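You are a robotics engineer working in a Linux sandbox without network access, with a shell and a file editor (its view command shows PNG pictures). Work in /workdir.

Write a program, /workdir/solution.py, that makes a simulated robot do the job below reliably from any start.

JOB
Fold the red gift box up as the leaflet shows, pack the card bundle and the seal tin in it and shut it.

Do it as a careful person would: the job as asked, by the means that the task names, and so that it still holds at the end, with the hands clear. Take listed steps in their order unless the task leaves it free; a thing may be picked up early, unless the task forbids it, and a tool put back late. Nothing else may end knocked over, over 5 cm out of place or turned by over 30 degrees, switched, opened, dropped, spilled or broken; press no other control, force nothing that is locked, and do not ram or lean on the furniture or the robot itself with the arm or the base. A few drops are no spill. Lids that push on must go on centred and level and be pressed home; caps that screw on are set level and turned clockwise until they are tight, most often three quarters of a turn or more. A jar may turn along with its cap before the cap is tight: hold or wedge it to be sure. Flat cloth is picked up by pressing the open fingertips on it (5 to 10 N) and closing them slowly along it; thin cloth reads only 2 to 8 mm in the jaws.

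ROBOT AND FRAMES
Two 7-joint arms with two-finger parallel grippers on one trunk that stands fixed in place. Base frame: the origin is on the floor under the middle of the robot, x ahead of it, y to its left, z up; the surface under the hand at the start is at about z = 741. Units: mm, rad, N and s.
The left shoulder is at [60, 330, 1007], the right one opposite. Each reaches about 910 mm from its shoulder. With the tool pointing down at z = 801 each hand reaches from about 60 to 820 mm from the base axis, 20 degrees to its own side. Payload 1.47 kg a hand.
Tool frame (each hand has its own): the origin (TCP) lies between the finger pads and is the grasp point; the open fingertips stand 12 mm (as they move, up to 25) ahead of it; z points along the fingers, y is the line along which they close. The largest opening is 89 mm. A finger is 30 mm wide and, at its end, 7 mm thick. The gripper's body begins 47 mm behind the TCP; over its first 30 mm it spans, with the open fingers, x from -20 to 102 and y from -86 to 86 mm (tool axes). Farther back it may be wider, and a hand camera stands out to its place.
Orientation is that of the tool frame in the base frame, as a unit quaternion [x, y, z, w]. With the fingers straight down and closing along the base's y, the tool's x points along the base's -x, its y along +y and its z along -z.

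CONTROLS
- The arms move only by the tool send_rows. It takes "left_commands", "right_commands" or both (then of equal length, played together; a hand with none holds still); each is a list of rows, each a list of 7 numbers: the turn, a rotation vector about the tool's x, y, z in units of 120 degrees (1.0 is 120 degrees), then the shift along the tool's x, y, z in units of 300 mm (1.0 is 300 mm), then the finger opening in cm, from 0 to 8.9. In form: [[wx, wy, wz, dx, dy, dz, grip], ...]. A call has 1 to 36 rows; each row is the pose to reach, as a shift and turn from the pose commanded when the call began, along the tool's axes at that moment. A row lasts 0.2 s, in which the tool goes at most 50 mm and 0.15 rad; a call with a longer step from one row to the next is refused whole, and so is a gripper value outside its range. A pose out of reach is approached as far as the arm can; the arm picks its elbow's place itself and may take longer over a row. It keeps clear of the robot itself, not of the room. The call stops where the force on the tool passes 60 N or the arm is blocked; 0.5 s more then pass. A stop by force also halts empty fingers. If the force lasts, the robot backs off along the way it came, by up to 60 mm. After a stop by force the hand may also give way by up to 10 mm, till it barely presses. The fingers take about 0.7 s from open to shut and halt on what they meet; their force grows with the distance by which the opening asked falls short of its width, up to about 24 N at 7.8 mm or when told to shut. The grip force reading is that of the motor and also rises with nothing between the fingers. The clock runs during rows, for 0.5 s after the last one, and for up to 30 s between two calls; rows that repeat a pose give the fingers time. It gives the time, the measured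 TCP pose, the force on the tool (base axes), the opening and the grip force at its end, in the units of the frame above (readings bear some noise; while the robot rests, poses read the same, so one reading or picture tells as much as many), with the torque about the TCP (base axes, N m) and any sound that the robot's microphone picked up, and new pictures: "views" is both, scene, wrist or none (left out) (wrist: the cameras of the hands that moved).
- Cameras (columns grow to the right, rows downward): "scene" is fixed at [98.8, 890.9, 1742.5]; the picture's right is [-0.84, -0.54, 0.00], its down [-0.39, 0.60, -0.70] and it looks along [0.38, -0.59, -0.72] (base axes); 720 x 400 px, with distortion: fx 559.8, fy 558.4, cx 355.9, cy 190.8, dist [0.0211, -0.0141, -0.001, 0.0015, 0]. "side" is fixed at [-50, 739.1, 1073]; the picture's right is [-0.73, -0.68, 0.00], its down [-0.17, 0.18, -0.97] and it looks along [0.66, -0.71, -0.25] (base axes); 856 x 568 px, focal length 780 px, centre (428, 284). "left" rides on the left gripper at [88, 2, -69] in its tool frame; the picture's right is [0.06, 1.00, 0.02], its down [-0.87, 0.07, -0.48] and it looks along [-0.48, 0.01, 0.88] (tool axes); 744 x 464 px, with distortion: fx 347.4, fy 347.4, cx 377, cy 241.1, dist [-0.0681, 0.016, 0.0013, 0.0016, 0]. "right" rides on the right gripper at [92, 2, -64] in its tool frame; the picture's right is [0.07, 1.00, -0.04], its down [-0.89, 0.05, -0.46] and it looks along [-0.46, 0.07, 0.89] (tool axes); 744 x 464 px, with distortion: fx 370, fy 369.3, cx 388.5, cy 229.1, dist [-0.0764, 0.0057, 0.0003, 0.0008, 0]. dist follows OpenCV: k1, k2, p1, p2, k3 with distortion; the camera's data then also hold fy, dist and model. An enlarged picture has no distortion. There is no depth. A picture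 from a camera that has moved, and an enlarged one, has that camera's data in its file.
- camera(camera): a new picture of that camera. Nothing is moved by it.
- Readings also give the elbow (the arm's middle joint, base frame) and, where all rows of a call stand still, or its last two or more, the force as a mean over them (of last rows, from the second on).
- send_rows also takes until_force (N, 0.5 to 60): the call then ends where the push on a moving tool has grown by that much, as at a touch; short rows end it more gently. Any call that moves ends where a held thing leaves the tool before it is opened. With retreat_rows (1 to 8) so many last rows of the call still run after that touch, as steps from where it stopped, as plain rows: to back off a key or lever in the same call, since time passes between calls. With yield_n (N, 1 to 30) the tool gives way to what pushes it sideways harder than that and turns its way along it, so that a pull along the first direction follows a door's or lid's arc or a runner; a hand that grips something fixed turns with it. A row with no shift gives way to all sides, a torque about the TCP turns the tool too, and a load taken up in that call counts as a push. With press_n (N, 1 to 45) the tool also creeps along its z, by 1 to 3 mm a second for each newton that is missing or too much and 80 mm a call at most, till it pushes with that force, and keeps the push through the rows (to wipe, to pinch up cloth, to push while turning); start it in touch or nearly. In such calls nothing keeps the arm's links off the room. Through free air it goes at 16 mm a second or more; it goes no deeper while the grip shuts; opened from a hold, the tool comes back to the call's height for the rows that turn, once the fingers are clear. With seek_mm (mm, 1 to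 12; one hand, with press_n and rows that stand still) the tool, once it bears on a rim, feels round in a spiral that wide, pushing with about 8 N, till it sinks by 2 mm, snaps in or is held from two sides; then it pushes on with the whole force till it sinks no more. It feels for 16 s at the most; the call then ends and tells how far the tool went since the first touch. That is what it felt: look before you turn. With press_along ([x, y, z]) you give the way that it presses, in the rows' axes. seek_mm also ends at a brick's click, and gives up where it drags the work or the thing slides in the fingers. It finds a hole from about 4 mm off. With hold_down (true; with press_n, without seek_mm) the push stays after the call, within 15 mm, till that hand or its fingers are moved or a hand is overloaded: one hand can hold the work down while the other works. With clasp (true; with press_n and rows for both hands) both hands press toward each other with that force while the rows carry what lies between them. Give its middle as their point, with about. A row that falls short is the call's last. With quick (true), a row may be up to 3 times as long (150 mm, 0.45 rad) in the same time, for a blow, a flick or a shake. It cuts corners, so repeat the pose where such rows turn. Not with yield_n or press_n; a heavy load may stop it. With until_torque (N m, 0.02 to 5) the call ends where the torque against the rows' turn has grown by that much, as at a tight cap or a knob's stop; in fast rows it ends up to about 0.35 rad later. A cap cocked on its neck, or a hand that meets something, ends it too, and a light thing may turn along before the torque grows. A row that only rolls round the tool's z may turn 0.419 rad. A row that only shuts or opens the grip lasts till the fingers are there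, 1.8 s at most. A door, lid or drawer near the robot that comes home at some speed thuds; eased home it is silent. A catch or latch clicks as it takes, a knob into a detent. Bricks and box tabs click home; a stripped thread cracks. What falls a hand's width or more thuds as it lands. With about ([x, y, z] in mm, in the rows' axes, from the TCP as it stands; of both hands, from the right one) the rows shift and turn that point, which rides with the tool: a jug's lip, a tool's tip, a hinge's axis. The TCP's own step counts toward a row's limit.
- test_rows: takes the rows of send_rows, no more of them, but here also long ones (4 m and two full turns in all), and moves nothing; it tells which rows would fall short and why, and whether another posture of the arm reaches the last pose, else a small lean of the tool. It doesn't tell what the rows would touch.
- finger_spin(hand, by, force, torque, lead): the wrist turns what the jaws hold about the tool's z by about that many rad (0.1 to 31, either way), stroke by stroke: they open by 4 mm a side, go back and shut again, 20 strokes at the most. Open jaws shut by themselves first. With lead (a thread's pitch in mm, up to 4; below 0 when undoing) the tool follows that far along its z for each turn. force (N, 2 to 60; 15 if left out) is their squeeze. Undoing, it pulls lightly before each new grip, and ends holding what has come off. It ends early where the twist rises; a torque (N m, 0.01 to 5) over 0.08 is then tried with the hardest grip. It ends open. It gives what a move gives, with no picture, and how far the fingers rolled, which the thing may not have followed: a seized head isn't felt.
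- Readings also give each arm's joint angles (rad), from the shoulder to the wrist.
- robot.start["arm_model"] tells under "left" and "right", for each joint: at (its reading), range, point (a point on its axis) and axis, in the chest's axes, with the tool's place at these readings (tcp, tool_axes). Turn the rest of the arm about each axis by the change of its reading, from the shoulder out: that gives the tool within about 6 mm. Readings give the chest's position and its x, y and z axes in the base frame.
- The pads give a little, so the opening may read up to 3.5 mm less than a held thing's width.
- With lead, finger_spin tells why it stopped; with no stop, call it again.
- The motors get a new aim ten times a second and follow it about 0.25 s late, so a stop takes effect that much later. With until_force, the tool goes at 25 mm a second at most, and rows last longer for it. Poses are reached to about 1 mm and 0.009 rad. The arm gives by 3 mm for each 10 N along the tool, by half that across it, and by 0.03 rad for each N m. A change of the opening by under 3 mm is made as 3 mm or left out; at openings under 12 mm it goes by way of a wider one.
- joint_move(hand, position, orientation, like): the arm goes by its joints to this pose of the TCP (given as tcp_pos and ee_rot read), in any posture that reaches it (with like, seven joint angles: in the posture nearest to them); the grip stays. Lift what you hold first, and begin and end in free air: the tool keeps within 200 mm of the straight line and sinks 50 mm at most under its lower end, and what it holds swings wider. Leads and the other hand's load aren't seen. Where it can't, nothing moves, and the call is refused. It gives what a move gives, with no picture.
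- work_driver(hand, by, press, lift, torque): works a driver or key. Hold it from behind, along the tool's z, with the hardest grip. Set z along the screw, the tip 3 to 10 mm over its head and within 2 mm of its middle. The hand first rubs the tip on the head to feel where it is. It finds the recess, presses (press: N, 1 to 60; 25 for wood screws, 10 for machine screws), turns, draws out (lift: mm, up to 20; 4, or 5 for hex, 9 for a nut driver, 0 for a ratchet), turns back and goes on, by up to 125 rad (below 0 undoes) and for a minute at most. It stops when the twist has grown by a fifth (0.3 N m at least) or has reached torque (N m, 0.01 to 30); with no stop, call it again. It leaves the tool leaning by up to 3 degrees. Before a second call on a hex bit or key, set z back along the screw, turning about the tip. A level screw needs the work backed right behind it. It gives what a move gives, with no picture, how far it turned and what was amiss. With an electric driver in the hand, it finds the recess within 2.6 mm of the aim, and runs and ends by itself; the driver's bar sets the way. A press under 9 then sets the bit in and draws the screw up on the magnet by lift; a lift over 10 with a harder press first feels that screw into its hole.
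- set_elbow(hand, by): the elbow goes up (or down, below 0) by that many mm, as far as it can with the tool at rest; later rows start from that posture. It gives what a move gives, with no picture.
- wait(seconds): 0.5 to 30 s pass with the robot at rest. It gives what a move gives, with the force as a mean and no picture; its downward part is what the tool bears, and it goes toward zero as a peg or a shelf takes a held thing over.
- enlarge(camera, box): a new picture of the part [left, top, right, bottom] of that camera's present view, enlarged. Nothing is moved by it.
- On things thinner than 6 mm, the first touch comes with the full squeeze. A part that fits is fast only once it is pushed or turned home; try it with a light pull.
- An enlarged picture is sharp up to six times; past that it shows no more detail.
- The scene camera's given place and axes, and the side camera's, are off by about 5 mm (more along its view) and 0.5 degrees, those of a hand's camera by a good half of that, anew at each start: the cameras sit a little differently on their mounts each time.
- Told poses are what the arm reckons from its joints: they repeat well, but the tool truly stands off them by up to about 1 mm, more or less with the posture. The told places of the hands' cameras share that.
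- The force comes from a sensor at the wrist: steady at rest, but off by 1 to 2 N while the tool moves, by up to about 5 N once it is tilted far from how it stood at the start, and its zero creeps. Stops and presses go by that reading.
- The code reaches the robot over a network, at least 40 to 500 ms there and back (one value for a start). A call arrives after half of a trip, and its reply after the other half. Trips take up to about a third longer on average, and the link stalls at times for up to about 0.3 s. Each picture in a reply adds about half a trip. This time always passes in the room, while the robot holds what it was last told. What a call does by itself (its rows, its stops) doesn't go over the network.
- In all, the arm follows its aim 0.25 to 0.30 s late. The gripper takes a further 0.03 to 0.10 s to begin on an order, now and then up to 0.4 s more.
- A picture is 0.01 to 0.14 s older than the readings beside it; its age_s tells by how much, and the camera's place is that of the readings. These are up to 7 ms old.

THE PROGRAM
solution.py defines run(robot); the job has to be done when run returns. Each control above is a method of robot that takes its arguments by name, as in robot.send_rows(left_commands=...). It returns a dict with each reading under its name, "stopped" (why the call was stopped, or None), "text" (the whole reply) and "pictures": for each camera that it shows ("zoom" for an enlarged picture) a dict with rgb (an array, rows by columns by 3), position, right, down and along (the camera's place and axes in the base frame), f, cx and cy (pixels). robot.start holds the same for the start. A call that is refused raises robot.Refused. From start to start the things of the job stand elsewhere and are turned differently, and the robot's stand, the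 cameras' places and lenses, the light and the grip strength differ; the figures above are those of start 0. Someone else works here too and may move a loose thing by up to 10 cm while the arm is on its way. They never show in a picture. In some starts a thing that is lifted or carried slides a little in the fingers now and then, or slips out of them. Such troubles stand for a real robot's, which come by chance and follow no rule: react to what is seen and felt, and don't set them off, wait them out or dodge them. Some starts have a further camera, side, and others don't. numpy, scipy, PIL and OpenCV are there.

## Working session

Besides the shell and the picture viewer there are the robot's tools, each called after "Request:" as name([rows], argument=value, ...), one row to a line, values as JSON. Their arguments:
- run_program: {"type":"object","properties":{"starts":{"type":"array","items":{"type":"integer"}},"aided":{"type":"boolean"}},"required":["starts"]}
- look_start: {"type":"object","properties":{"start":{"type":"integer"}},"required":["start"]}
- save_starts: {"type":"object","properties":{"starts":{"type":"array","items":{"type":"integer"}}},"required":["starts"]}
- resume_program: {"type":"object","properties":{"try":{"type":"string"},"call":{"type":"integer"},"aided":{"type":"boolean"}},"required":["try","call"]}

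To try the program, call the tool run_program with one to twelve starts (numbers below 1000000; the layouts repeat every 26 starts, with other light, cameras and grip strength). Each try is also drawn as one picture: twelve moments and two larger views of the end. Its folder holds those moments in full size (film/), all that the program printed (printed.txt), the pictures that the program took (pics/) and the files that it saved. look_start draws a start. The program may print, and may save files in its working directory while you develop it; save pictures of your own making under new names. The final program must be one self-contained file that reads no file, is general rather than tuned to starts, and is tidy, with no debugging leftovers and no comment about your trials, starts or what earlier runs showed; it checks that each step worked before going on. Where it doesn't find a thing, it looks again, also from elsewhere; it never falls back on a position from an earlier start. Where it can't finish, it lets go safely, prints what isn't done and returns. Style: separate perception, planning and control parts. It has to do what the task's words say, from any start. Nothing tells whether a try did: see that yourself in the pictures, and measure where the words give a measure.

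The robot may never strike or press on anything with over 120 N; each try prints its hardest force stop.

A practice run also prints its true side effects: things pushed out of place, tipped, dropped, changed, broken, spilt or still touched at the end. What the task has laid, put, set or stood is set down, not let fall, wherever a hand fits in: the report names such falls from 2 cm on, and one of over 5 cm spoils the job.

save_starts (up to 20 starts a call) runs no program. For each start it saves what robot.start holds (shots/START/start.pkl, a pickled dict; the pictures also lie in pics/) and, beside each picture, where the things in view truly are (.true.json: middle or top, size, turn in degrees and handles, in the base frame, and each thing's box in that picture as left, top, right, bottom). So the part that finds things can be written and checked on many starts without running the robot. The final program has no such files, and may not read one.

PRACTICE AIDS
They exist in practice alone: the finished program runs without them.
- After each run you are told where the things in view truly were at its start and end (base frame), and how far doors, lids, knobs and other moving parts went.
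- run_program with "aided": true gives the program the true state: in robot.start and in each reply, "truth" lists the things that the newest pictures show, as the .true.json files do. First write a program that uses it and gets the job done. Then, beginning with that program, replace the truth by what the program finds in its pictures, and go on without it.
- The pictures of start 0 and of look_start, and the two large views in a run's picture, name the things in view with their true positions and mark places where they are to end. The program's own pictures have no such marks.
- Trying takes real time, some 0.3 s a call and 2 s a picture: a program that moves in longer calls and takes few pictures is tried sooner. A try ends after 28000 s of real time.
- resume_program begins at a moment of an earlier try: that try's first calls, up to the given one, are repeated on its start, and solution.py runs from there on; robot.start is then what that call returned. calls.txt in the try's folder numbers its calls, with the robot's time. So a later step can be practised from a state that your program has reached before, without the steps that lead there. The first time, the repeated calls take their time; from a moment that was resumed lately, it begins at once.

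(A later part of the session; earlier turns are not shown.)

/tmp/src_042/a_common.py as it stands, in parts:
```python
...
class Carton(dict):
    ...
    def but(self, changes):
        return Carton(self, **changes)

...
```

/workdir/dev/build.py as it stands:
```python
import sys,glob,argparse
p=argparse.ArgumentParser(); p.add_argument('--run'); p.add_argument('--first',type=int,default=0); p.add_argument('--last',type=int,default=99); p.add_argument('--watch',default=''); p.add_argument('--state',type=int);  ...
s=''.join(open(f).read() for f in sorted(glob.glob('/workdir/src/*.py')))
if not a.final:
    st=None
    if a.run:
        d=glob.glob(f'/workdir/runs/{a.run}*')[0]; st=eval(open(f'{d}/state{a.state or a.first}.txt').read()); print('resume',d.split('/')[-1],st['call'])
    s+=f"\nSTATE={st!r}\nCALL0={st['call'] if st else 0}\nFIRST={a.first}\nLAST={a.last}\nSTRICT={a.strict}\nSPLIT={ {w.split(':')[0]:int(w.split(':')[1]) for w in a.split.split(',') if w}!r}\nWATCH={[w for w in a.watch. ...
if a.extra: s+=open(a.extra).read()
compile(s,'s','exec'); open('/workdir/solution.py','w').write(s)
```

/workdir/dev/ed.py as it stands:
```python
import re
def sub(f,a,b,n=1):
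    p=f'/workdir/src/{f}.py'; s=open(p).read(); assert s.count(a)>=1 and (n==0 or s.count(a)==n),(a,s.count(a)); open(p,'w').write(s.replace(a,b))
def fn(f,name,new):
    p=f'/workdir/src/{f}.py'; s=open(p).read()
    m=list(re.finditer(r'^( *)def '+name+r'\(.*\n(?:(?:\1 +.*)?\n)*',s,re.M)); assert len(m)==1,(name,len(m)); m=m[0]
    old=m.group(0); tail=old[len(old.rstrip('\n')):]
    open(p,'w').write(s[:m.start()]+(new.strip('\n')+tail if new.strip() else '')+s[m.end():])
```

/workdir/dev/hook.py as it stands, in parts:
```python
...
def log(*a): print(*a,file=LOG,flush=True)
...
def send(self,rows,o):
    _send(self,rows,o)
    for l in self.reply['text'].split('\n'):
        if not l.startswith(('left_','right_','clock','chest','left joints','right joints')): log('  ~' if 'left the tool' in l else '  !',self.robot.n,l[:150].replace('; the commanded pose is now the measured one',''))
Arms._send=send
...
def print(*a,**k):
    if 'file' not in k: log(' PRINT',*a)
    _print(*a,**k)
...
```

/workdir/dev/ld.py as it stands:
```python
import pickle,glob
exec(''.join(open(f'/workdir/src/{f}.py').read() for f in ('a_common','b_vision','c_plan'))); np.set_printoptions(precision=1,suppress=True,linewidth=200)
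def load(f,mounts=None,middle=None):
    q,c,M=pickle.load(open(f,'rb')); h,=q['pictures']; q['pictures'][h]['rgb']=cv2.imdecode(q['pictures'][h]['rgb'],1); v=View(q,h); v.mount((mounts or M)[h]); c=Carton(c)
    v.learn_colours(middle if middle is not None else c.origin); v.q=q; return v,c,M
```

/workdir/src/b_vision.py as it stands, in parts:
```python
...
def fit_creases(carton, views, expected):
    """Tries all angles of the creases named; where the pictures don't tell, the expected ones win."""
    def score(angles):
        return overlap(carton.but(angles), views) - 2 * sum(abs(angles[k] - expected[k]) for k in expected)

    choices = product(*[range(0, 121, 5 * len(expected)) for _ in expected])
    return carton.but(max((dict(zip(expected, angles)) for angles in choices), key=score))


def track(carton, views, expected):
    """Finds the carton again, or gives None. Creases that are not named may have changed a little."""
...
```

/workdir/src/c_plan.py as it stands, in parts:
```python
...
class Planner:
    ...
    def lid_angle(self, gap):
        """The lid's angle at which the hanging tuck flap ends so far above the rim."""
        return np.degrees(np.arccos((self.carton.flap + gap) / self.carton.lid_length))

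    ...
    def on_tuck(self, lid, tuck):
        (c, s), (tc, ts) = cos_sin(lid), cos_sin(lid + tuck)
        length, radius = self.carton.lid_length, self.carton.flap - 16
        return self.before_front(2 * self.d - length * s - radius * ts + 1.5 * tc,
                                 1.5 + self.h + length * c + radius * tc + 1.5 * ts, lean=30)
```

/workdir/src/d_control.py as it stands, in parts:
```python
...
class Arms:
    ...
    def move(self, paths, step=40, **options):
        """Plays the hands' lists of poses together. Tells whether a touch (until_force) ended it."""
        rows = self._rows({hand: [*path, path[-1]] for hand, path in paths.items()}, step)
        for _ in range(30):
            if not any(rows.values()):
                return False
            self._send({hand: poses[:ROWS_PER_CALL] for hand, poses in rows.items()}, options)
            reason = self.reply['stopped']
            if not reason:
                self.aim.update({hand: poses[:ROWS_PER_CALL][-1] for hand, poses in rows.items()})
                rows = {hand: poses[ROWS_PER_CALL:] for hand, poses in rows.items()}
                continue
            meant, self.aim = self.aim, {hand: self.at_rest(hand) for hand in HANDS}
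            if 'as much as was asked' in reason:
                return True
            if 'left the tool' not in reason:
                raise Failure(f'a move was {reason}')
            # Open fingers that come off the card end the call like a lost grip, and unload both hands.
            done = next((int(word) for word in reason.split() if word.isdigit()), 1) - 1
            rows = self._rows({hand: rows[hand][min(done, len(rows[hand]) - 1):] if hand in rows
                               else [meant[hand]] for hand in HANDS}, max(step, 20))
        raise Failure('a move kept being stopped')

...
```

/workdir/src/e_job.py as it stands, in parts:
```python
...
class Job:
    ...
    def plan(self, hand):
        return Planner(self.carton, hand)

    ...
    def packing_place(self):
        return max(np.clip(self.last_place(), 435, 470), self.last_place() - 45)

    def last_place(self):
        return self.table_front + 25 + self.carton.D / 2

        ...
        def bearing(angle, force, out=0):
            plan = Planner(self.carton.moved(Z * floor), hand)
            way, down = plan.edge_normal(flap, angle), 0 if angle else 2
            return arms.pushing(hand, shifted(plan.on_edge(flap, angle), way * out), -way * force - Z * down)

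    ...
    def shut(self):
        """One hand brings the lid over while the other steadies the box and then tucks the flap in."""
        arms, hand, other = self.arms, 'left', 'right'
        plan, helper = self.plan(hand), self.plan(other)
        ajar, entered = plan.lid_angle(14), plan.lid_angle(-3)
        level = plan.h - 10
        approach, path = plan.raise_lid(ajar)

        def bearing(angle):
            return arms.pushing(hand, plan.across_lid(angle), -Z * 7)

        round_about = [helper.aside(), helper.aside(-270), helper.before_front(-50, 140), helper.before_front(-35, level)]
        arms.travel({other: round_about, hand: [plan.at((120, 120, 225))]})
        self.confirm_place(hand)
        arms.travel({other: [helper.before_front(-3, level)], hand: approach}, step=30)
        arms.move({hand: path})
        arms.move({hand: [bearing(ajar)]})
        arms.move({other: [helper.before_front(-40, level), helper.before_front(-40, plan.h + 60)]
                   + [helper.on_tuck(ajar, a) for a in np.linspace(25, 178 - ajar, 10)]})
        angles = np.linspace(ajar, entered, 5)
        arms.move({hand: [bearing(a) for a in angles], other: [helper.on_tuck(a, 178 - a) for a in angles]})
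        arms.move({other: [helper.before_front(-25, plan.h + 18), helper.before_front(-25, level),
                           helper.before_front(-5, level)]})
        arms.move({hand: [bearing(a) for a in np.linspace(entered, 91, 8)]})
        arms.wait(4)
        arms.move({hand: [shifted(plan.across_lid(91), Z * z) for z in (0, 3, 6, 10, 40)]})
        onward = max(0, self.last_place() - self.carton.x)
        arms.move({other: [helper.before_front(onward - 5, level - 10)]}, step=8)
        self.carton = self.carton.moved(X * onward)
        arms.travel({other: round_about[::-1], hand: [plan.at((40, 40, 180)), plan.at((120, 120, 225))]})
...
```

View /tmp/m.png

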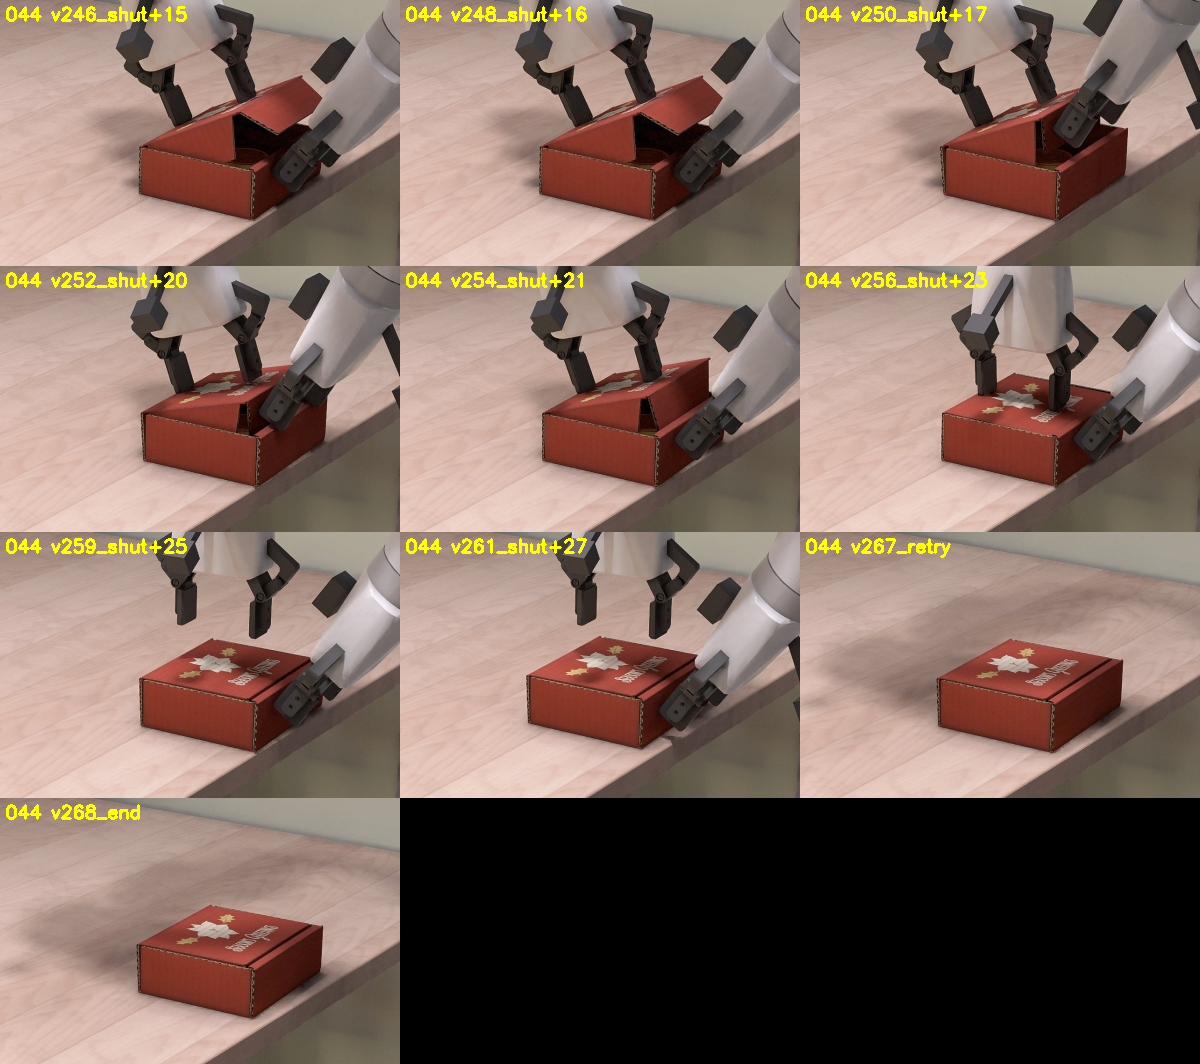

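```bash
cd /workdir && python - <<'E'
import sys; sys.path.insert(0,'dev')
from ed import *
sub('b_vision','views) - 2 * sum(','views) - 5 * sum(')
sub('b_vision','range(0, 121, 5 *','range(0, 101, 5 *')
sub('e_job','435, 470), self.last_place() - 45','435, 460), self.last_place() - 55')
sub('e_job','''        arms.move({hand: [bearing(a) for a in angles], other: [helper.on_tuck(a, 178 - a) for a in angles]})
''','''        arms.move({hand: [bearing(a) for a in (*angles, entered)], other: [helper.on_tuck(a, 178 - a) for a in angles]})
''')
sub('e_job','angles = np.linspace(ajar, entered, 5)','angles = np.linspace(ajar, plan.lid_angle(-3), 5)')
sub('e_job','plan.lid_angle(14), plan.lid_angle(-3)','plan.lid_angle(14), plan.lid_angle(-7)')
E
cat > /tmp/t.py <<'E'
exec(open('/workdir/dev/ld.py').read())
import time
for ns,ex in (((265,266),{'back wall':90,'lid':90,'lid flap':90}),((238,239),{'back wall':90,'lid':90,'lid flap':90}),((238,239),{'back wall':41,'lid':5,'lid flap':54})):
    V=[load(f'runs/044_start3/c{n}.pkl') for n in ns]; t=time.time(); c=track(V[0][1].but(ex),[v[0] for v in V],ex); print({k:round(c[k]) for k in ('x','y',*ex)},time.time()-t)
ex={'front wall':90,'wall top':90,'inner wall':90}
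for r,ns in (('042_start6',(100,101)),('043_start6',(118,119))):
    V=[load(f'runs/{r}/c{n}.pkl') for n in ns]; t=time.time(); c=track(V[0][1].but(ex),[v[0] for v in V],ex); print({k:round(c[k]) for k in ('x','y',*ex)},time.time()-t)
D=pickle.load(open('runs/044_start3/data.pkl','rb')); print([r['right_elbow'][1] for t,a,r in D])
E
python /tmp/t.py; python dev/build.py --strict 2
```

```text
{'x': 479, 'y': -9, 'back wall': 88, 'lid': 89, 'lid flap': 90} 1.0052194595336914
{'x': 467, 'y': -8, 'back wall': 40, 'lid': 6, 'lid flap': 90} 1.0120034217834473
{'x': 467, 'y': -8, 'back wall': 39, 'lid': 6, 'lid flap': 60} 0.9971046447753906
{'x': 432, 'y': -18, 'front wall': 14, 'wall top': 30, 'inner wall': 0} 0.8838095664978027
{'x': 447, 'y': -20, 'front wall': 89, 'wall top': 90, 'inner wall': 90} 0.8424210548400879
[-231.0, -231.0, -231.0, -231.0, -214.0, -242.2, -236.9, -236.9, -236.9, -263.0, -254.1, -235.9, -236.0, -236.0, -225.8, -325.1, -220.2]
```

Request:
run_program(starts=[12,6,1], aided=true)

```text
start 12: the program ran to its end; ended at 587 s after 260 calls; force stops 0; side effects: none; picture: runs/045_start12/film.png
truly, at the start (base frame, mm): red gift box middle [495.0, -60.0, 740.0], turned -73.0 degrees; card bundle middle [505.0, 219.0, 747.0], turned 116.0 degrees; red gift box inside top [496.0, -59.0, 742.0], turned -73.0 degrees; seal tin middle [523.0, -220.0, 747.0], turned -116.0 degrees; red gift box right front ear middle [441.0, -177.0, 740.0], turned to -0.0 degrees (shut 90.0, open 0.0); red gift box right side middle [523.0, -153.0, 740.0], turned to -0.0 degrees (shut 90.0, open 0.0); red gift box left back ear middle [547.0, 57.0, 740.0], turned to 0.0 degrees (shut 90.0, open 0.0); red gift box right back ear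 middle [603.0, -128.0, 740.0], turned to 0.0 degrees (shut 90.0, open 0.0); red gift box front wall middle [414.0, -84.0, 740.0], turned to -0.0 degrees (shut 90.0, open 0.0); red gift box left side middle [467.0, 33.0, 740.0], turned to -0.0 degrees (shut 90.0, open 0.0); red gift box left lid wing middle [629.0, 71.0, 740.0], turned to 0.0 degrees (shut 90.0, open 0.0); red gift box wall top middle [389.0, -91.0, 740.0], turned to 0.0 degrees (shut 90.0, open 0.0); red gift box inner wall middle [365.0, -99.0, 740.0], turned to 0.0 degrees (shut 90.0, open 0.0); red gift box back wall middle [576.0, -36.0, 740.0], turned to -0.0 degrees (shut 90.0, open 0.0); red gift box left front ear middle [385.0, 8.0, 740.0], turned to -0.0 degrees (shut 90.0, open 0.0); red gift box right lid wing middle [679.0, -95.0, 740.0], turned to 0.0 degrees (shut 90.0, open 0.0)
truly, at the end (base frame, mm): red gift box middle [431.0, -2.0, 740.0], turned -91.0 degrees; red gift box inside top [433.0, -2.0, 742.0], turned -91.0 degrees; red gift box left back ear middle [491.0, 47.0, 763.0], turned to 89.4 degrees (shut 90.0, open 0.0); red gift box right back ear middle [489.0, -53.0, 763.0], turned to 89.4 degrees (shut 90.0, open 0.0); red gift box back wall middle [494.0, -3.0, 763.0], turned to 88.4 degrees (shut 90.0, open 0.0); red gift box lid middle [437.0, -2.0, 783.0], turned to 92.8 degrees (shut 90.0, open 0.0); red gift box left lid wing middle [436.0, 68.0, 767.0], turned to 88.5 degrees (shut 90.0, open 0.0); red gift box right lid wing middle [434.0, -73.0, 767.0], turned to 88.3 degrees (shut 90.0, open 0.0); red gift box left side middle [432.0, 73.0, 763.0], turned to 89.3 degrees (shut 90.0, open 0.0); red gift box right side middle [430.0, -77.0, 763.0], turned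 to 89.3 degrees (shut 90.0, open 0.0); red gift box wall top middle [372.0, -2.0, 785.0], turned to 87.2 degrees (shut 90.0, open 0.0); red gift box left front ear middle [373.0, 46.0, 763.0], turned to 89.5 degrees (shut 90.0, open 0.0); red gift box lid flap middle [380.0, -2.0, 764.0], turned to 87.0 degrees (shut 90.0, open 0.0); red gift box inner wall middle [376.0, -2.0, 763.0], turned to 91.8 degrees (shut 90.0, open 0.0); red gift box front wall middle [369.0, -2.0, 763.0], turned to 89.3 degrees (shut 90.0, open 0.0); leaflet middle [947.0, -4.0, 871.0], turned -99.0 degrees
truly, parts that move: red gift box right front ear turns from 90 (shut) to 0 (open) degrees: -0 at the start, -22.6 to 154.8 on the way, 89.5 at the end; red gift box right side turns from 90 (shut) to 0 (open) degrees: -0 at the start, -0 to 144 on the way, 89.3 at the end; red gift box left back ear turns from 90 (shut) to 0 (open) degrees: 0 at the start, -24.2 to 158 on the way, 89.4 at the end; red gift box right back ear turns from 90 (shut) to 0 (open) degrees: 0 at the start, -22.6 to 157.7 on the way, 89.4 at the end; red gift box front wall turns from 90 (shut) to 0 (open) degrees: -0 at the start, -0 to 92.7 on the way, 89.3 at the end; red gift box left side turns from 90 (shut) to 0 (open) degrees: -0 at the start, -0 to 144.6 on the way, 89.3 at the end; red gift box left lid wing turns from 90 (shut) to 0 (open) degrees: 0 at the start, 0 to 153.2 on the way, 88.5 at the end; red gift box wall top turns from 90 (shut) to 0 (open) degrees: 0 at the start, 0 to 97.8 on the way, 87.2 at the end
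END True shutting the lid

start 6: the program ran to its end; ended at 437 s after 206 calls; force stops 1, the hardest at 60 N; side effects: gift box lid is still touched; picture: runs/045_start6/film.png
truly, at the start (base frame, mm): red gift box middle [453.0, 1.0, 749.0], turned -100.0 degrees; card bundle middle [483.0, 199.0, 756.0], turned -112.0 degrees; red gift box inside top [455.0, 1.0, 750.0], turned -100.0 degrees; seal tin middle [469.0, -218.0, 755.0], turned -97.0 degrees; red gift box right side middle [434.0, -104.0, 749.0], turned to 0.0 degrees (shut 90.0, open 0.0); red gift box right back ear middle [520.0, -120.0, 749.0], turned to 0.0 degrees (shut 90.0, open 0.0); red gift box right front ear middle [342.0, -88.0, 749.0], turned to -0.0 degrees (shut 90.0, open 0.0); red gift box left front ear middle [381.0, 123.0, 749.0], turned to -0.0 degrees (shut 90.0, open 0.0); red gift box left side middle [472.0, 107.0, 749.0], turned to 0.0 degrees (shut 90.0, open 0.0); red gift box right lid wing middle [607.0, -125.0, 749.0], turned to 0.0 degrees (shut 90.0, open 0.0); red gift box back wall middle [540.0, -14.0, 749.0], turned to -0.0 degrees (shut 90.0, open 0.0); red gift box front wall middle [366.0, 17.0, 749.0], turned to -0.0 degrees (shut 90.0, open 0.0); red gift box wall top middle [341.0, 22.0, 749.0], turned to -0.0 degrees (shut 90.0, open 0.0); red gift box left back ear middle [558.0, 91.0, 749.0], turned to 0.0 degrees (shut 90.0, open 0.0); red gift box inner wall middle [317.0, 26.0, 749.0], turned to 0.0 degrees (shut 90.0, open 0.0); red gift box lid middle [622.0, -29.0, 749.0], turned to -0.0 degrees (shut 90.0, open 0.0)
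truly, at the end (base frame, mm): red gift box middle [409.0, -18.0, 761.0], turned -93.0 degrees; card bundle middle [483.0, 199.0, 756.0], turned -112.0 degrees; red gift box inside top [411.0, -18.0, 762.0], turned -93.0 degrees; seal tin middle [469.0, -218.0, 755.0], turned -97.0 degrees; red gift box left lid wing middle [586.0, 55.0, 765.0], turned to 88.8 degrees (shut 90.0, open 0.0); red gift box lid flap middle [658.0, -30.0, 749.0], turned to 0.0 degrees (shut 90.0, open 0.0); red gift box lid middle [579.0, -26.0, 749.0], turned to 0.1 degrees (shut 90.0, open 0.0); red gift box left back ear middle [477.0, 40.0, 771.0], turned to 90.1 degrees (shut 90.0, open 0.0); red gift box back wall middle [496.0, -22.0, 749.0], turned to 10.2 degrees (shut 90.0, open 0.0); red gift box right lid wing middle [578.0, -107.0, 765.0], turned to 89.1 degrees (shut 90.0, open 0.0); red gift box right back ear middle [473.0, -81.0, 771.0], turned to 88.0 degrees (shut 90.0, open 0.0); red gift box left side middle [417.0, 68.0, 782.0], turned to 89.3 degrees (shut 90.0, open 0.0); red gift box right side middle [409.0, -103.0, 782.0], turned to 89.3 degrees (shut 90.0, open 0.0); red gift box left front ear middle [354.0, 40.0, 794.0], turned to 89.6 degrees (shut 90.0, open 0.0); red gift box inner wall middle [355.0, -15.0, 793.0], turned to 91.5 degrees (shut 90.0, open 0.0); red gift box wall top middle [355.0, -15.0, 815.0], turned to 87.5 degrees (shut 90.0, open 0.0)
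truly, parts that move: red gift box right side turns from 90 (shut) to 0 (open) degrees: 0 at the start, 0 to 145.4 on the way, 89.3 at the end; red gift box right back ear turns from 90 (shut) to 0 (open) degrees: 0 at the start, -26.5 to 156.6 on the way, 88 at the end; red gift box right front ear turns from 90 (shut) to 0 (open) degrees: -0 at the start, -26.6 to 153.8 on the way, 89.6 at the end; red gift box left front ear turns from 90 (shut) to 0 (open) degrees: -0 at the start, -26 to 155.4 on the way, 89.6 at the end; red gift box left side turns from 90 (shut) to 0 (open) degrees: 0 at the start, 0 to 145.3 on the way, 89.3 at the end; red gift box right lid wing turns from 90 (shut) to 0 (open) degrees: 0 at the start, 0 to 153.6 on the way, 89.1 at the end; red gift box back wall turns from 90 (shut) to 0 (open) degrees: -0 at the start, -0.4 to 90.6 on the way, 10.2 at the end; red gift box front wall turns from 90 (shut) to 0 (open) degrees: -0 at the start, -0 to 92.3 on the way, 89.3 at the end
The lid flap: a move was stopped in row 6 (left hand): the force on the tool passed its limit at 60 N (the readings are from after the stop); the commanded pose is now the measured one
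END False the lid flap

start 1: the program ran to its end; ended at 533 s after 204 calls; force stops 1, the hardest at 74 N; side effects: gift box lid is still touched; picture: runs/045_start1/film.png
truly, at the start (base frame, mm): red gift box middle [486.0, -21.0, 738.0], turned -74.0 degrees; card bundle middle [534.0, 280.0, 744.0], turned 27.0 degrees; red gift box inside top [488.0, -20.0, 739.0], turned -74.0 degrees; seal tin middle [488.0, -236.0, 745.0], turned -62.0 degrees; red gift box right front ear middle [433.0, -151.0, 738.0], turned to -0.0 degrees (shut 90.0, open 0.0); red gift box right side middle [517.0, -128.0, 738.0], turned to 0.0 degrees (shut 90.0, open 0.0); red gift box front wall middle [408.0, -43.0, 738.0], turned to -0.0 degrees (shut 90.0, open 0.0); red gift box wall top middle [383.0, -50.0, 738.0], turned to -0.0 degrees (shut 90.0, open 0.0); red gift box inner wall middle [359.0, -57.0, 738.0], turned to -0.0 degrees (shut 90.0, open 0.0); red gift box right back ear middle [594.0, -105.0, 738.0], turned to 0.0 degrees (shut 90.0, open 0.0); red gift box back wall middle [564.0, 1.0, 738.0], turned to -0.0 degrees (shut 90.0, open 0.0); red gift box left side middle [456.0, 86.0, 738.0], turned to 0.0 degrees (shut 90.0, open 0.0); red gift box left front ear middle [372.0, 62.0, 738.0], turned to -0.0 degrees (shut 90.0, open 0.0); red gift box left back ear middle [533.0, 108.0, 738.0], turned to 0.0 degrees (shut 90.0, open 0.0); red gift box right lid wing middle [668.0, -73.0, 738.0], turned to 0.0 degrees (shut 90.0, open 0.0); red gift box lid middle [637.0, 22.0, 738.0], turned to -0.0 degrees (shut 90.0, open 0.0)
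truly, at the end (base frame, mm): red gift box middle [430.0, 6.0, 749.0], turned -93.0 degrees; card bundle middle [534.0, 280.0, 744.0], turned 27.0 degrees; red gift box inside top [432.0, 6.0, 750.0], turned -93.0 degrees; seal tin middle [488.0, -236.0, 745.0], turned -62.0 degrees; red gift box right lid wing middle [584.0, -87.0, 754.0], turned to 89.8 degrees (shut 90.0, open 0.0); red gift box lid middle [587.0, -3.0, 738.0], turned to 0.1 degrees (shut 90.0, open 0.0); red gift box right back ear middle [486.0, -61.0, 760.0], turned to 89.3 degrees (shut 90.0, open 0.0); red gift box back wall middle [511.0, 1.0, 738.0], turned to 10.6 degrees (shut 90.0, open 0.0); red gift box lid flap middle [658.0, -7.0, 738.0], turned to 0.2 degrees (shut 90.0, open 0.0); red gift box left lid wing middle [594.0, 80.0, 754.0], turned to 90.6 degrees (shut 90.0, open 0.0); red gift box right side middle [429.0, -83.0, 771.0], turned to 89.6 degrees (shut 90.0, open 0.0); red gift box left back ear middle [492.0, 66.0, 761.0], turned to 90.9 degrees (shut 90.0, open 0.0); red gift box inner wall middle [384.0, 9.0, 780.0], turned to 87.8 degrees (shut 90.0, open 0.0); red gift box left side middle [440.0, 94.0, 771.0], turned to 89.6 degrees (shut 90.0, open 0.0); red gift box wall top middle [384.0, 9.0, 803.0], turned to 91.3 degrees (shut 90.0, open 0.0); red gift box front wall middle [377.0, 9.0, 782.0], turned to 89.3 degrees (shut 90.0, open 0.0)
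truly, parts that move: red gift box right front ear turns from 90 (shut) to 0 (open) degrees: -0 at the start, -25.6 to 153.1 on the way, 89.6 at the end; red gift box right side turns from 90 (shut) to 0 (open) degrees: 0 at the start, 0 to 145.1 on the way, 89.6 at the end; red gift box front wall turns from 90 (shut) to 0 (open) degrees: -0 at the start, -0 to 92.4 on the way, 89.3 at the end; red gift box wall top turns from 90 (shut) to 0 (open) degrees: -0 at the start, -0 to 97.3 on the way, 91.3 at the end; red gift box inner wall turns from 90 (shut) to 0 (open) degrees: -0 at the start, -0 to 108.8 on the way, 87.8 at the end; red gift box right back ear turns from 90 (shut) to 0 (open) degrees: 0 at the start, -25.6 to 156.7 on the way, 89.3 at the end; red gift box back wall turns from 90 (shut) to 0 (open) degrees: -0 at the start, -0.1 to 90.6 on the way, 10.6 at the end; red gift box left side turns from 90 (shut) to 0 (open) degrees: 0 at the start, 0 to 145 on the way, 89.6 at the end
The front wall: a move was stopped in row 19 (left hand): the force on the tool passed its limit at 74 N (the readings are from after the stop); the commanded pose is now the measured one
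The lid flap: the edge is not where it is seen
END False the lid flap
```

```bash
cd /workdir && cat > dev/l.sh <<'E'
#!/bin/bash
# l.sh RUN [tail n]: summary lines and the tail of the details
for d in /workdir/runs/$1*; do echo "### $(basename $d)"; grep -v '^  [.>~#i] ' $d/log.txt | grep -v 'as much as was asked' | sed -E 's/^ S ([0-9]+) share 0?(1?\.[0-9]+) box\[[^]]*\]( err\[[^]]*\])?/@\1 \2/; s/  ! [0-9]+ heard: click, click/cc/' | awk '/^==/{printf " | %s: ",$2; next}/^@|^cc|^ bring/{printf "%s ",$0; next}{print "\n" substr($0,1,150)}' | grep -v '^$'; [ -n "$2" ] && grep '^  [>!~#] ' $d/log.txt | tail -$2 | cut -c1-150; done
E
dev/l.sh 045; for s in 6 1; do sed -n '/== 13/,$p' runs/045_start$s/log.txt | cut -c1-140; done;  sed -n '/== 5/,/== 6/p' runs/045_start1/log.txt | cut -c1-140
```

```text
### 045_start1
@20 1.00 
  dims [176.2 117.2  44.8 736. ] [177.0, 117.0, 3.0] [736.0, 739.0]
 | 1:  bring 475 0 @28 .99 @41 .88 ls=86(85) lfe=-11(0) lbe=-11(0)  | 2: @54 .80 rs=86(85) rfe=-11(0) rbe=-11(0)  | 3: @63 .82 ls=81(82) lfe=88(89)  | 4: @72 .82 rs=82(82) rfe=87(90)  | 5: 
  ! 80 stops so far: 1, the hardest at 74 N
  ! 80 stopped in row 19 (left hand): the force on the tool passed its limit at 74 N (the readings are from after the stop); the commanded pose is now
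 PRINT The front wall: a move was stopped in row 19 (left hand): the force on the tool passed its limit at 74 N (the readings are from after the stop)
  ! 83 stops so far: 1, the hardest at 74 N
@85 .85 
 RETRY the front wall
  ! 87 stops so far: 1, the hardest at 74 N
  ! 89 stops so far: 1, the hardest at 74 N
  ! 90 stops so far: 1, the hardest at 74 N
  ! 91 stops so far: 1, the hardest at 74 N
  ! 92 stops so far: 1, the hardest at 74 N
  ! 93 stops so far: 1, the hardest at 74 N
  ! 94 stops so far: 1, the hardest at 74 N
@96 .82 fw=35(36)  | 6: 
  ! 97 stops so far: 1, the hardest at 74 N
  ! 99 stops so far: 1, the hardest at 74 N
  ! 100 stops so far: 1, the hardest at 74 N
  ! 101 stops so far: 1, the hardest at 74 N
  ! 102 stops so far: 1, the hardest at 74 N
  ! 103 stops so far: 1, the hardest at 74 N
  ! 104 stops so far: 1, the hardest at 74 N
  ! 105 stops so far: 1, the hardest at 74 N
  ! 106 stops so far: 1, the hardest at 74 N
  ! 107 stops so far: 1, the hardest at 74 N
  ! 108 stops so far: 1, the hardest at 74 N
  ! 109 stops so far: 1, the hardest at 74 N
cc 
  ! 110 stops so far: 1, the hardest at 74 N
  ! 111 stops so far: 1, the hardest at 74 N
  ! 112 stops so far: 1, the hardest at 74 N
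  ! 113 stops so far: 1, the hardest at 74 N
  ! 114 stops so far: 1, the hardest at 74 N
@116 .86 wt=93(90) ls=90(90) rs=90(88) rfe=90(92)  | 7: 
  ! 117 stops so far: 1, the hardest at 74 N
  ! 119 stops so far: 1, the hardest at 74 N
  ! 120 stops so far: 1, the hardest at 74 N
  ! 122 stops so far: 1, the hardest at 74 N
  ! 123 stops so far: 1, the hardest at 74 N
@125 .89 lbe=91(85)  | 8: 
  ! 126 stops so far: 1, the hardest at 74 N
  ! 128 stops so far: 1, the hardest at 74 N
  ! 129 stops so far: 1, the hardest at 74 N
  ! 131 stops so far: 1, the hardest at 74 N
  ! 132 stops so far: 1, the hardest at 74 N
@134 .94 rbe=90(85)  | 9: 
  ! 135 stops so far: 1, the hardest at 74 N
  ! 137 stops so far: 1, the hardest at 74 N
  ! 138 stops so far: 1, the hardest at 74 N
  ! 139 stops so far: 1, the hardest at 74 N
  ! 140 stops so far: 1, the hardest at 74 N
  ! 141 stops so far: 1, the hardest at 74 N
  ! 143 stops so far: 1, the hardest at 74 N
  ! 144 stops so far: 1, the hardest at 74 N
  ! 145 stops so far: 1, the hardest at 74 N
@147 .94 fw=89(89) iw=88(90)  | 10: 
  ! 148 stops so far: 1, the hardest at 74 N
  ! 150 stops so far: 1, the hardest at 74 N
  ! 151 stops so far: 1, the hardest at 74 N
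  ! 152 stops so far: 1, the hardest at 74 N
  ! 154 stops so far: 1, the hardest at 74 N
  ! 155 stops so far: 1, the hardest at 74 N
@157 .97 bw=7(7)  | 11: 
  ! 158 stops so far: 1, the hardest at 74 N
  ! 160 stops so far: 1, the hardest at 74 N
  ! 161 stops so far: 1, the hardest at 74 N
  ! 162 stops so far: 1, the hardest at 74 N
  ! 163 stops so far: 1, the hardest at 74 N
  ! 164 stops so far: 1, the hardest at 74 N
  ! 165 stops so far: 1, the hardest at 74 N
  ! 167 stops so far: 1, the hardest at 74 N
  ! 168 stops so far: 1, the hardest at 74 N
@170 .97 llw=91(90)  | 12: 
  ! 171 stops so far: 1, the hardest at 74 N
  ! 173 stops so far: 1, the hardest at 74 N
  ! 174 stops so far: 1, the hardest at 74 N
  ! 175 stops so far: 1, the hardest at 74 N
  ! 176 stops so far: 1, the hardest at 74 N
  ! 177 stops so far: 1, the hardest at 74 N
  ! 178 stops so far: 1, the hardest at 74 N
  ! 180 stops so far: 1, the hardest at 74 N
  ! 181 stops so far: 1, the hardest at 74 N
@183 .98 bw=10(10) rlw=90(89)  | 13: 
  ! 184 stops so far: 1, the hardest at 74 N
  ! 186 stops so far: 1, the hardest at 74 N
  ! 187 stops so far: 1, the hardest at 74 N
  ! 188 stops so far: 1, the hardest at 74 N
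  ! 189 stops so far: 1, the hardest at 74 N
  ! 190 stops so far: 1, the hardest at 74 N
  ! 191 stops so far: 1, the hardest at 74 N
 PRINT The lid flap: the edge is not where it is seen
  ! 193 stops so far: 1, the hardest at 74 N
@195 .95 lf=0(10) 
 RETRY the lid flap
  ! 197 stops so far: 1, the hardest at 74 N
  ! 199 stops so far: 1, the hardest at 74 N
  ! 200 left hand out of reach, approached as far as the arm can: row 7 (row 7: joint 1 at its end (1 is at the shoulder); short by 9.0 mm and 0.105 r
  ! 200 stops so far: 1, the hardest at 74 N
  ! 201 left hand out of reach, approached as far as the arm can: row 26 (row 26: joint 1 at its end (1 is at the shoulder); short by 4.0 mm and 0.017
  ! 201 stops so far: 1, the hardest at 74 N
  ! 202 stops so far: 1, the hardest at 74 N
 EXC RuntimeError('the edge is not where it is seen')
END False the lid flap t 530.9 real 675
### 045_start12
@21 1.00 
  dims [149.6 125.   44.5 738.7] [149.0, 124.0, 3.0] [739.0, 742.0]
 | 1:  bring 487 0 @29 .89 @42 .81 ls=86(86) lfe=-10(0) lbe=-10(0)  | 2: @55 .78 rs=85(86) rfe=-9(0) rbe=-9(0)  | 3: @64 .74 ls=81(84) lfe=88(88)  | 4: @73 .80 rs=81(84) rfe=87(88)  | 5: @86 .88 fw=36(35)  | 6: cc @105 .86 wt=92(90) ls=89(90) rs=89(90) rfe=90(91)  | 7: @114 .89 lbe=89(85)  | 8: @123 .95 rbe=89(85)  | 9: @136 .92 fw=89(88) iw=89(90)  | 10: @146 .95 bw=6(5)  | 11:  bring 408 0 @154 .99 wt=88(90) @167 .99 llw=89(89)  | 12: @180 .97 bw=9(10) rlw=89(88)  | 13: @193 .97 lf=53(56)  | 14: @206 .96 iw=92(90)  | 15: @223 .95  | 16: @240 .97  | 17: @258 .92 bw=88(91) l=93(89) lf=87(90) 
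END True shutting the lid t 584.9 real 761
### 045_start6
@21 1.00 
  dims [170.1 131.9  44.  747.1] [170.0, 132.0, 3.0] [747.0, 750.0]
 | 1:  bring 446 -22 @29 1.00 @42 .90 ls=86(85) lfe=-12(0) lbe=-12(0)  | 2: @58 .83 rs=86(84) rfe=-12(0) rbe=-12(0)  | 3: @67 .89 ls=82(81) lfe=88(88)  | 4: @76 .96 rs=83(81) rfe=87(87)  | 5: @89 .95 fw=36(39)  | 6: cc @109 .92 wt=91(90) ls=89(89) rs=89(88) rfe=90(79)  | 7: @118 .92 lbe=90(85)  | 8: @127 .96 rbe=88(85)  | 9: @140 .97 fw=89(88) iw=90(90)  | 10: @150 .99 bw=6(6)  | 11:  bring 412 -22 @158 .98 wt=88(90) @174 .98 llw=89(88)  | 12: @187 .98 bw=9(9) rlw=89(88)  | 13: 
  ! 190 stops so far: 1, the hardest at 60 N
  ! 190 stopped in row 6 (left hand): the force on the tool passed its limit at 60 N (the readings are from after the stop); the commanded pose is now
 PRINT The lid flap: a move was stopped in row 6 (left hand): the force on the tool passed its limit at 60 N (the readings are from after the stop); t
  ! 193 stops so far: 1, the hardest at 60 N
@195 .91 
 RETRY the lid flap
  ! 197 stops so far: 1, the hardest at 60 N
  ! 199 stops so far: 1, the hardest at 60 N
  ! 200 stops so far: 1, the hardest at 60 N
  ! 201 stops so far: 1, the hardest at 60 N
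  ! 202 stops so far: 1, the hardest at 60 N
  ! 203 stops so far: 1, the hardest at 60 N
  ! 204 stops so far: 1, the hardest at 60 N
 EXC RuntimeError('the edge is not where it is seen')
END False the lid flap t 437.1 real 591
== 13 the lid flap call 187 t 407.8 real 548
  . 188 hold+3 l[150.7  42.8  77.4] F[-0.1 -0.1  0.1] w0
  ! 190 stops so far: 1, the hardest at 60 N
  ! 190 stopped in row 6 (left hand): the force on the tool passed its limit at 60 N (the readings are from after the stop); the commanded p
  > 190 hold+5 l[148.9  42.3   6.4] F[-0.1  1.2  1.9] w0
  # 192 box[412.2 -22.8   0.2] err[-1.8  1.2  0.2] tilt10
 PRINT The lid flap: a move was stopped in row 6 (left hand): the force on the tool passed its limit at 60 N (the readings are from after th
  ! 193 stops so far: 1, the hardest at 60 N
  . 193 survey+4 l[247.   76.6 225. ] F[-0.1  0.  -0.1] w0 r[247.5 -73.9 225. ] F[-0.4 -0.1  0.2] w0
 S 195 share 0.91 box[412.5 -23.2   0.2] err[-0.5  0.8  0.2]
 RETRY the lid flap
  # 196 box[412.5 -23.2   0.2] err[-0.5  0.8  0.2]
  ! 197 stops so far: 1, the hardest at 60 N
  . 197 hold+3 l[150.   42.7  76.9] F[0.2 0.  0.2] w0
  ! 199 stops so far: 1, the hardest at 60 N
  > 199 hold+5 l[149.6  42.9   5.6] F[-0.5  0.4 28.6] w0
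  ! 200 stops so far: 1, the hardest at 60 N
  . 200 prise+11 r[291.7 -46.4   6.3] F[-0.1  0.5 -0.2] w0
  ! 201 stops so far: 1, the hardest at 60 N
  > 201 prise+13 r[282.4 -46.8   0.6] F[12.5 -0.9  4.7] w0
  ! 202 stops so far: 1, the hardest at 60 N
  > 202 prise+18 r[259.2 -46.3  19.9] F[ 0.4  0.1 -0.2] w0
  ! 203 stops so far: 1, the hardest at 60 N
  > 203 prise+20 r[287.8 -46.8  24. ] F[ 0.2 -0.3  0. ] w0
  ! 204 stops so far: 1, the hardest at 60 N
  > 204 prise+13 r[278.6 -45.2   0.7] F[ 3.9 -2.4  7.5] w0
  # 205 box[411.  -23.2   0.2] err[ 2.  -5.2  3.2] tilt10
 EXC RuntimeError('the edge is not where it is seen')
  # 206 box[411.  -23.2   0.2] err[ 2.  -5.2  3.2] tilt10
END False the lid flap t 437.1 real 591
== 13 the lid flap call 183 t 479.3 real 609
  ! 184 stops so far: 1, the hardest at 74 N
  . 184 hold+3 l[138.8  47.   76.4] F[ 0.4 -0.2  0.3] w0
  ! 186 stops so far: 1, the hardest at 74 N
  > 186 hold+5 l[138.5  45.8   6.1] F[-2.5  0.  29.8] w0
  ! 187 stops so far: 1, the hardest at 74 N
  . 187 prise+11 r[270.9 -50.9   6.3] F[-0.1 -0.2 -0.1] w0
  ! 188 stops so far: 1, the hardest at 74 N
  > 188 prise+13 r[262.4 -50.3   0. ] F[12.4 -1.1  4. ] w0
  ! 189 stops so far: 1, the hardest at 74 N
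  > 189 prise+18 r[237.9 -50.3  18.4] F[0.1 0.3 0.1] w0
  ! 190 stops so far: 1, the hardest at 74 N
  > 190 prise+20 r[268.  -49.7  24.1] F[0.  0.2 0. ] w0
  ! 191 stops so far: 1, the hardest at 74 N
  > 191 prise+13 r[258.4 -48.9   0.1] F[ 3.7 -2.2  7.5] w0
  # 192 box[433.3  -0.4  -0.1] err[ 3.3 -6.4  2.9] tilt10
 PRINT The lid flap: the edge is not where it is seen
  ! 193 stops so far: 1, the hardest at 74 N
  . 193 survey+4 l[226.5  74.3 224.5] F[-0.4  0.  -0.2] w0 r[227.1 -74.4 224.9] F[ 0.   0.2 -0.2] w0
 S 195 share 0.95 box[429.8   7.   -3.4] err[ 0.8  1.  -0.4] lf=0(10)
 RETRY the lid flap
  # 196 box[429.8   7.   -3.4] err[ 0.8  1.  -0.4]
  ! 197 stops so far: 1, the hardest at 74 N
  . 197 hold+3 r[139.5 -46.2  76.3] F[-0.2  0.5  0. ] w0
  ! 199 stops so far: 1, the hardest at 74 N
  > 199 hold+5 r[140.  -46.6   6.1] F[-1.9 -0.8 32.6] w0
  ! 200 left hand out of reach, approached as far as the arm can: row 7 (row 7: joint 1 at its end (1 is at the shoulder); short by 9.0 mm a
  ! 200 stops so far: 1, the hardest at 74 N
  . 200 prise+11 l[248.5  65.4 165.3] F[-0.2  0.1 -0.1] w0
  ! 201 left hand out of reach, approached as far as the arm can: row 26 (row 26: joint 1 at its end (1 is at the shoulder); short by 4.0 mm
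  ! 201 stops so far: 1, the hardest at 74 N
  ! 202 stops so far: 1, the hardest at 74 N
  > 202 prise+13 l[252.9  50.   39.6] F[0.  0.  0.1] w0
  # 203 box[429.8   7.   -3.4] err[-0.2  1.  -0.4] tilt11
 EXC RuntimeError('the edge is not where it is seen')
  # 204 box[429.8   7.   -3.4] err[-0.2  1.  -0.4] tilt11
END False the lid flap t 530.9 real 675
== 5 the front wall call 72 t 182.6 real 227
  . 73 hold+3 r[-19.1 -45.8  76.7] F[ 0.1  0.3 -0.2] w0
  > 75 hold+5 r[-19.  -46.1   5.9] F[-1.   0.3 36.2] w0
  . 76 prise+11 l[-142.4  106.9    7.2] F[-0.4  0.2  0.5] w0
  > 77 prise+13 l[-142.5   98.    -0.1] F[-1.   7.   5.5] w0
  > 78 prise+18 l[-78.7  93.8  78.9] F[ 0.  -0.3 -0.5] w0
  > 79 prise+20 l[-125.1  109.4   49.4] F[-0.1 -0.1 -0.3] w0
  ! 80 stops so far: 1, the hardest at 74 N
  ! 80 stopped in row 19 (left hand): the force on the tool passed its limit at 74 N (the readings are from after the stop); the commanded p
  > 80 prise+13 l[-141.9  101.     0. ] F[-0.2 -0.7  0.1] w0
  # 82 box[476.2   7.2  -0.5] err[ 0.2  0.2 -0.5] fw=3
 PRINT The front wall: a move was stopped in row 19 (left hand): the force on the tool passed its limit at 74 N (the readings are from after
  ! 83 stops so far: 1, the hardest at 74 N
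  . 83 survey+4 l[150.8  73.6 224. ] F[ 0.  -0.2 -0.4] w0 r[150.7 -73.6 224.2] F[ 0.  -0.1  0.2] w0
 S 85 share 0.85 box[475.5   7.6   0. ] err[-0.5  0.6  0. ]
 RETRY the front wall
  # 86 box[475.5   7.6   0. ] err[-0.5  0.6  0. ]
  ! 87 stops so far: 1, the hardest at 74 N
  . 87 hold+3 r[-19.7 -46.8  76.8] F[-0.3  0.2  0.1] w0
  ! 89 stops so far: 1, the hardest at 74 N
  > 89 hold+5 r[-18.3 -45.2   6. ] F[-2.2  0.3 37.4] w0
  ! 90 stops so far: 1, the hardest at 74 N
  . 90 prise+11 l[-142.5  107.6    6.5] F[ 0.2 -0.2  0.3] w0
  ! 91 stops so far: 1, the hardest at 74 N
  > 91 prise+13 l[-142.8   97.8    0. ] F[-1.4  7.3  0.6] w0
  ! 92 stops so far: 1, the hardest at 74 N
  > 92 prise+18 l[-81.   97.7  77.8] F[-2.5  8.4 -1. ] w0
  ! 93 stops so far: 1, the hardest at 74 N
  > 93 prise+20 l[-124.9  108.9   50.9] F[ 0.1  0.  -0.3] w0
  ! 94 stops so far: 1, the hardest at 74 N
  . 94 survey+4 l[150.3  73.5 224.3] F[-0.3  0.5 -0.4] w0 r[150.8 -73.3 224.3] F[ 0.3 -0.4 -0.2] w0
 S 96 share 0.82 box[474.7   7.    0.7] err[-0.3  1.  -0.3] fw=35(36)
== 6 the inner wall call 96 t 241.1 real 301
```

```bash
cd /workdir && sed -i "s/'left joints','right joints'))/'left joints','right joints','stops so far','hardest press'))/" dev/hook.py && python - <<'E'
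import pickle,numpy as np
s=pickle.load(open('shots/1/start.pkl','rb'))
for h in ('left','right'):
    m=s['arm_model'][h]; print(h,np.round(m['range'],2).tolist()); print(np.round(m['axis'],2).tolist()); print(np.round(m['point']).tolist(), m['at'])
D=pickle.load(open('runs/045_start1/data.pkl','rb'))
last=None
for i,(t,a,r) in enumerate(D):
    if t.startswith(('survey','overview')) or i>len(D)-5: print(t,np.round(r['left_tcp_pos']).astype(int),np.round(r['left_joint angles'],1),np.round(r['right_joint angles'],1))
E
```

```text
left [[-3.05, 3.05], [-2.02, 2.06], [-3.05, 3.05], [-0.05, 3.16], [-3.05, 3.05], [-1.66, 3.11], [-3.05, 3.05]]
[[0.0, 0.0, -1.0], [0.95, 0.32, 0.0], [0.15, -0.44, -0.89], [0.53, 0.79, -0.31], [-0.79, 0.59, 0.17], [0.6, 0.8, -0.0], [0.0, 0.0, 1.0]]
[[60.0, 330.0, 0.0], [60.0, 330.0, 0.0], [17.0, 459.0, 260.0], [61.0, 437.0, 278.0], [356.0, 247.0, 294.0], [356.0, 247.0, 294.0], [417.0, 201.0, 197.0]] [1.24931, -0.48223, -0.72169, 2.12005, -0.3159, 1.40447, -2.50001]
right [[-3.05, 3.05], [-2.02, 2.06], [-3.05, 3.05], [-0.05, 3.16], [-3.05, 3.05], [-1.66, 3.11], [-3.05, 3.05]]
[[0.0, 0.0, 1.0], [-0.92, 0.4, 0.0], [-0.11, -0.26, 0.96], [-0.48, 0.86, 0.18], [0.78, 0.51, -0.36], [-0.55, 0.83, -0.0], [0.0, -0.0, -1.0]]
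[[60.0, -330.0, 0.0], [60.0, -330.0, 0.0], [27.0, -407.0, 281.0], [72.0, -384.0, 292.0], [370.0, -205.0, 239.0], [370.0, -205.0, 239.0], [433.0, -163.0, 142.0]] [1.16361, -0.2899, -0.67003, 2.17782, -0.19181, 1.19991, -2.55761]
overview+1 [ 380  110 1033] [ 1.3 -0.4 -0.6  2.2 -0.2  1.3 -2.3] [ 1.2 -0.4 -0.5  2.2 -0.2  1.3 -2.4]
overview+1 [ 480  200 1034] [ 1.  -0.2 -0.6  2.  -0.1  1.3 -1.2] [ 0.9 -0.2 -0.5  2.  -0.1  1.3 -1.2]
overview+1 [ 590  130 1033] [ 0.9  0.4 -0.7  1.4  0.3  1.4  0.2] [ 0.9  0.4 -0.6  1.4  0.2  1.4  0.2]
overview+1 [ 537   80 1033] [ 1.3  0.3 -1.   1.6  0.3  1.4  1.9] [ 1.2  0.3 -0.8  1.6  0.2  1.4  1.9]
survey+4 [610  92 985] [ 1.1  0.6 -0.9  1.4  0.5  1.4  2. ] [ 0.8  0.8 -0.6  1.   0.4  1.5  1.6]
survey+4 [625  74 985] [ 1.   0.7 -0.9  1.2  0.5  1.4  1.7] [ 0.9  0.6 -0.7  1.3  0.4  1.4  1.8]
survey+4 [627  78 986] [ 1.   0.7 -0.9  1.2  0.5  1.4  1.7] [ 0.9  0.7 -0.8  1.2  0.4  1.4  1.8]
survey+4 [628  77 986] [ 1.   0.7 -0.9  1.2  0.6  1.4  1.7] [ 0.9  0.6 -0.7  1.2  0.4  1.4  1.8]
survey+4 [628  81 986] [ 1.   0.7 -0.9  1.2  0.5  1.4  1.7] [ 0.9  0.7 -0.8  1.2  0.5  1.4  1.8]
survey+4 [628  81 986] [ 1.   0.7 -0.9  1.2  0.5  1.4  1.7] [ 0.9  0.7 -0.8  1.2  0.5  1.4  1.8]
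survey+4 [628  79 984] [ 3.  -0.7 -2.2  1.2 -0.6  1.5  2.3] [ 0.9  0.7 -0.8  1.2  0.5  1.4  1.8]
survey+4 [626  80 985] [ 3.  -0.7 -2.2  1.2 -0.6  1.5  2.3] [ 1.   0.7 -0.8  1.2  0.5  1.4  1.7]
survey+4 [624  83 985] [ 2.9 -0.7 -2.2  1.3 -0.6  1.4  2.3] [ 1.   0.7 -0.9  1.2  0.6  1.5  1.7]
survey+4 [623  80 986] [ 3.  -0.7 -2.2  1.3 -0.6  1.4  2.3] [ 1.   0.7 -1.   1.2  0.6  1.5  1.7]
survey+4 [623  79 985] [ 3.  -0.7 -2.2  1.3 -0.6  1.4  2.3] [ 1.   0.7 -0.9  1.2  0.6  1.5  1.7]
survey+4 [406  74 986] [ 1.9 -0.4 -1.1  2.1 -0.4  1.2  2.5] [ 0.8 -0.1 -0.2  2.1 -0.   1.1  2.2]
survey+4 [404  73 985] [ 1.9 -0.4 -1.1  2.1 -0.4  1.2  2.5] [ 0.9 -0.2 -0.3  2.2 -0.   1.1  2.2]
survey+4 [424  72 985] [ 1.9 -0.3 -1.2  2.1 -0.3  1.2  2.4] [ 1.  -0.1 -0.4  2.1 -0.   1.1  2.2]
survey+4 [424  72 987] [ 1.9 -0.3 -1.2  2.1 -0.3  1.2  2.4] [ 1.  -0.1 -0.4  2.1 -0.   1.1  2.2]
survey+4 [660  74 985] [ 3.1 -0.9 -2.1  1.  -0.7  1.6  2.3] [ 0.7  0.7 -0.5  1.   0.3  1.5  1.8]
hold+3 [660  74 985] [ 3.1 -0.9 -2.1  1.  -0.7  1.6  2.3] [ 0.8  0.5 -0.4  1.9  0.6  0.8  1.6]
hold+5 [659  74 986] [ 3.1 -0.9 -2.1  1.  -0.7  1.6  2.3] [ 0.8  0.6 -0.4  1.9  0.7  0.7  1.6]
prise+11 [682  58 926] [ 3.1 -1.3 -1.6  0.9 -1.3  1.8  1.5] [ 0.8  0.6 -0.4  1.9  0.7  0.7  1.6]
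prise+13 [685  42 800] [ 3.  -1.5 -1.6  1.  -1.5  1.6  1. ] [ 0.8  0.6 -0.4  1.9  0.7  0.7  1.6]
```

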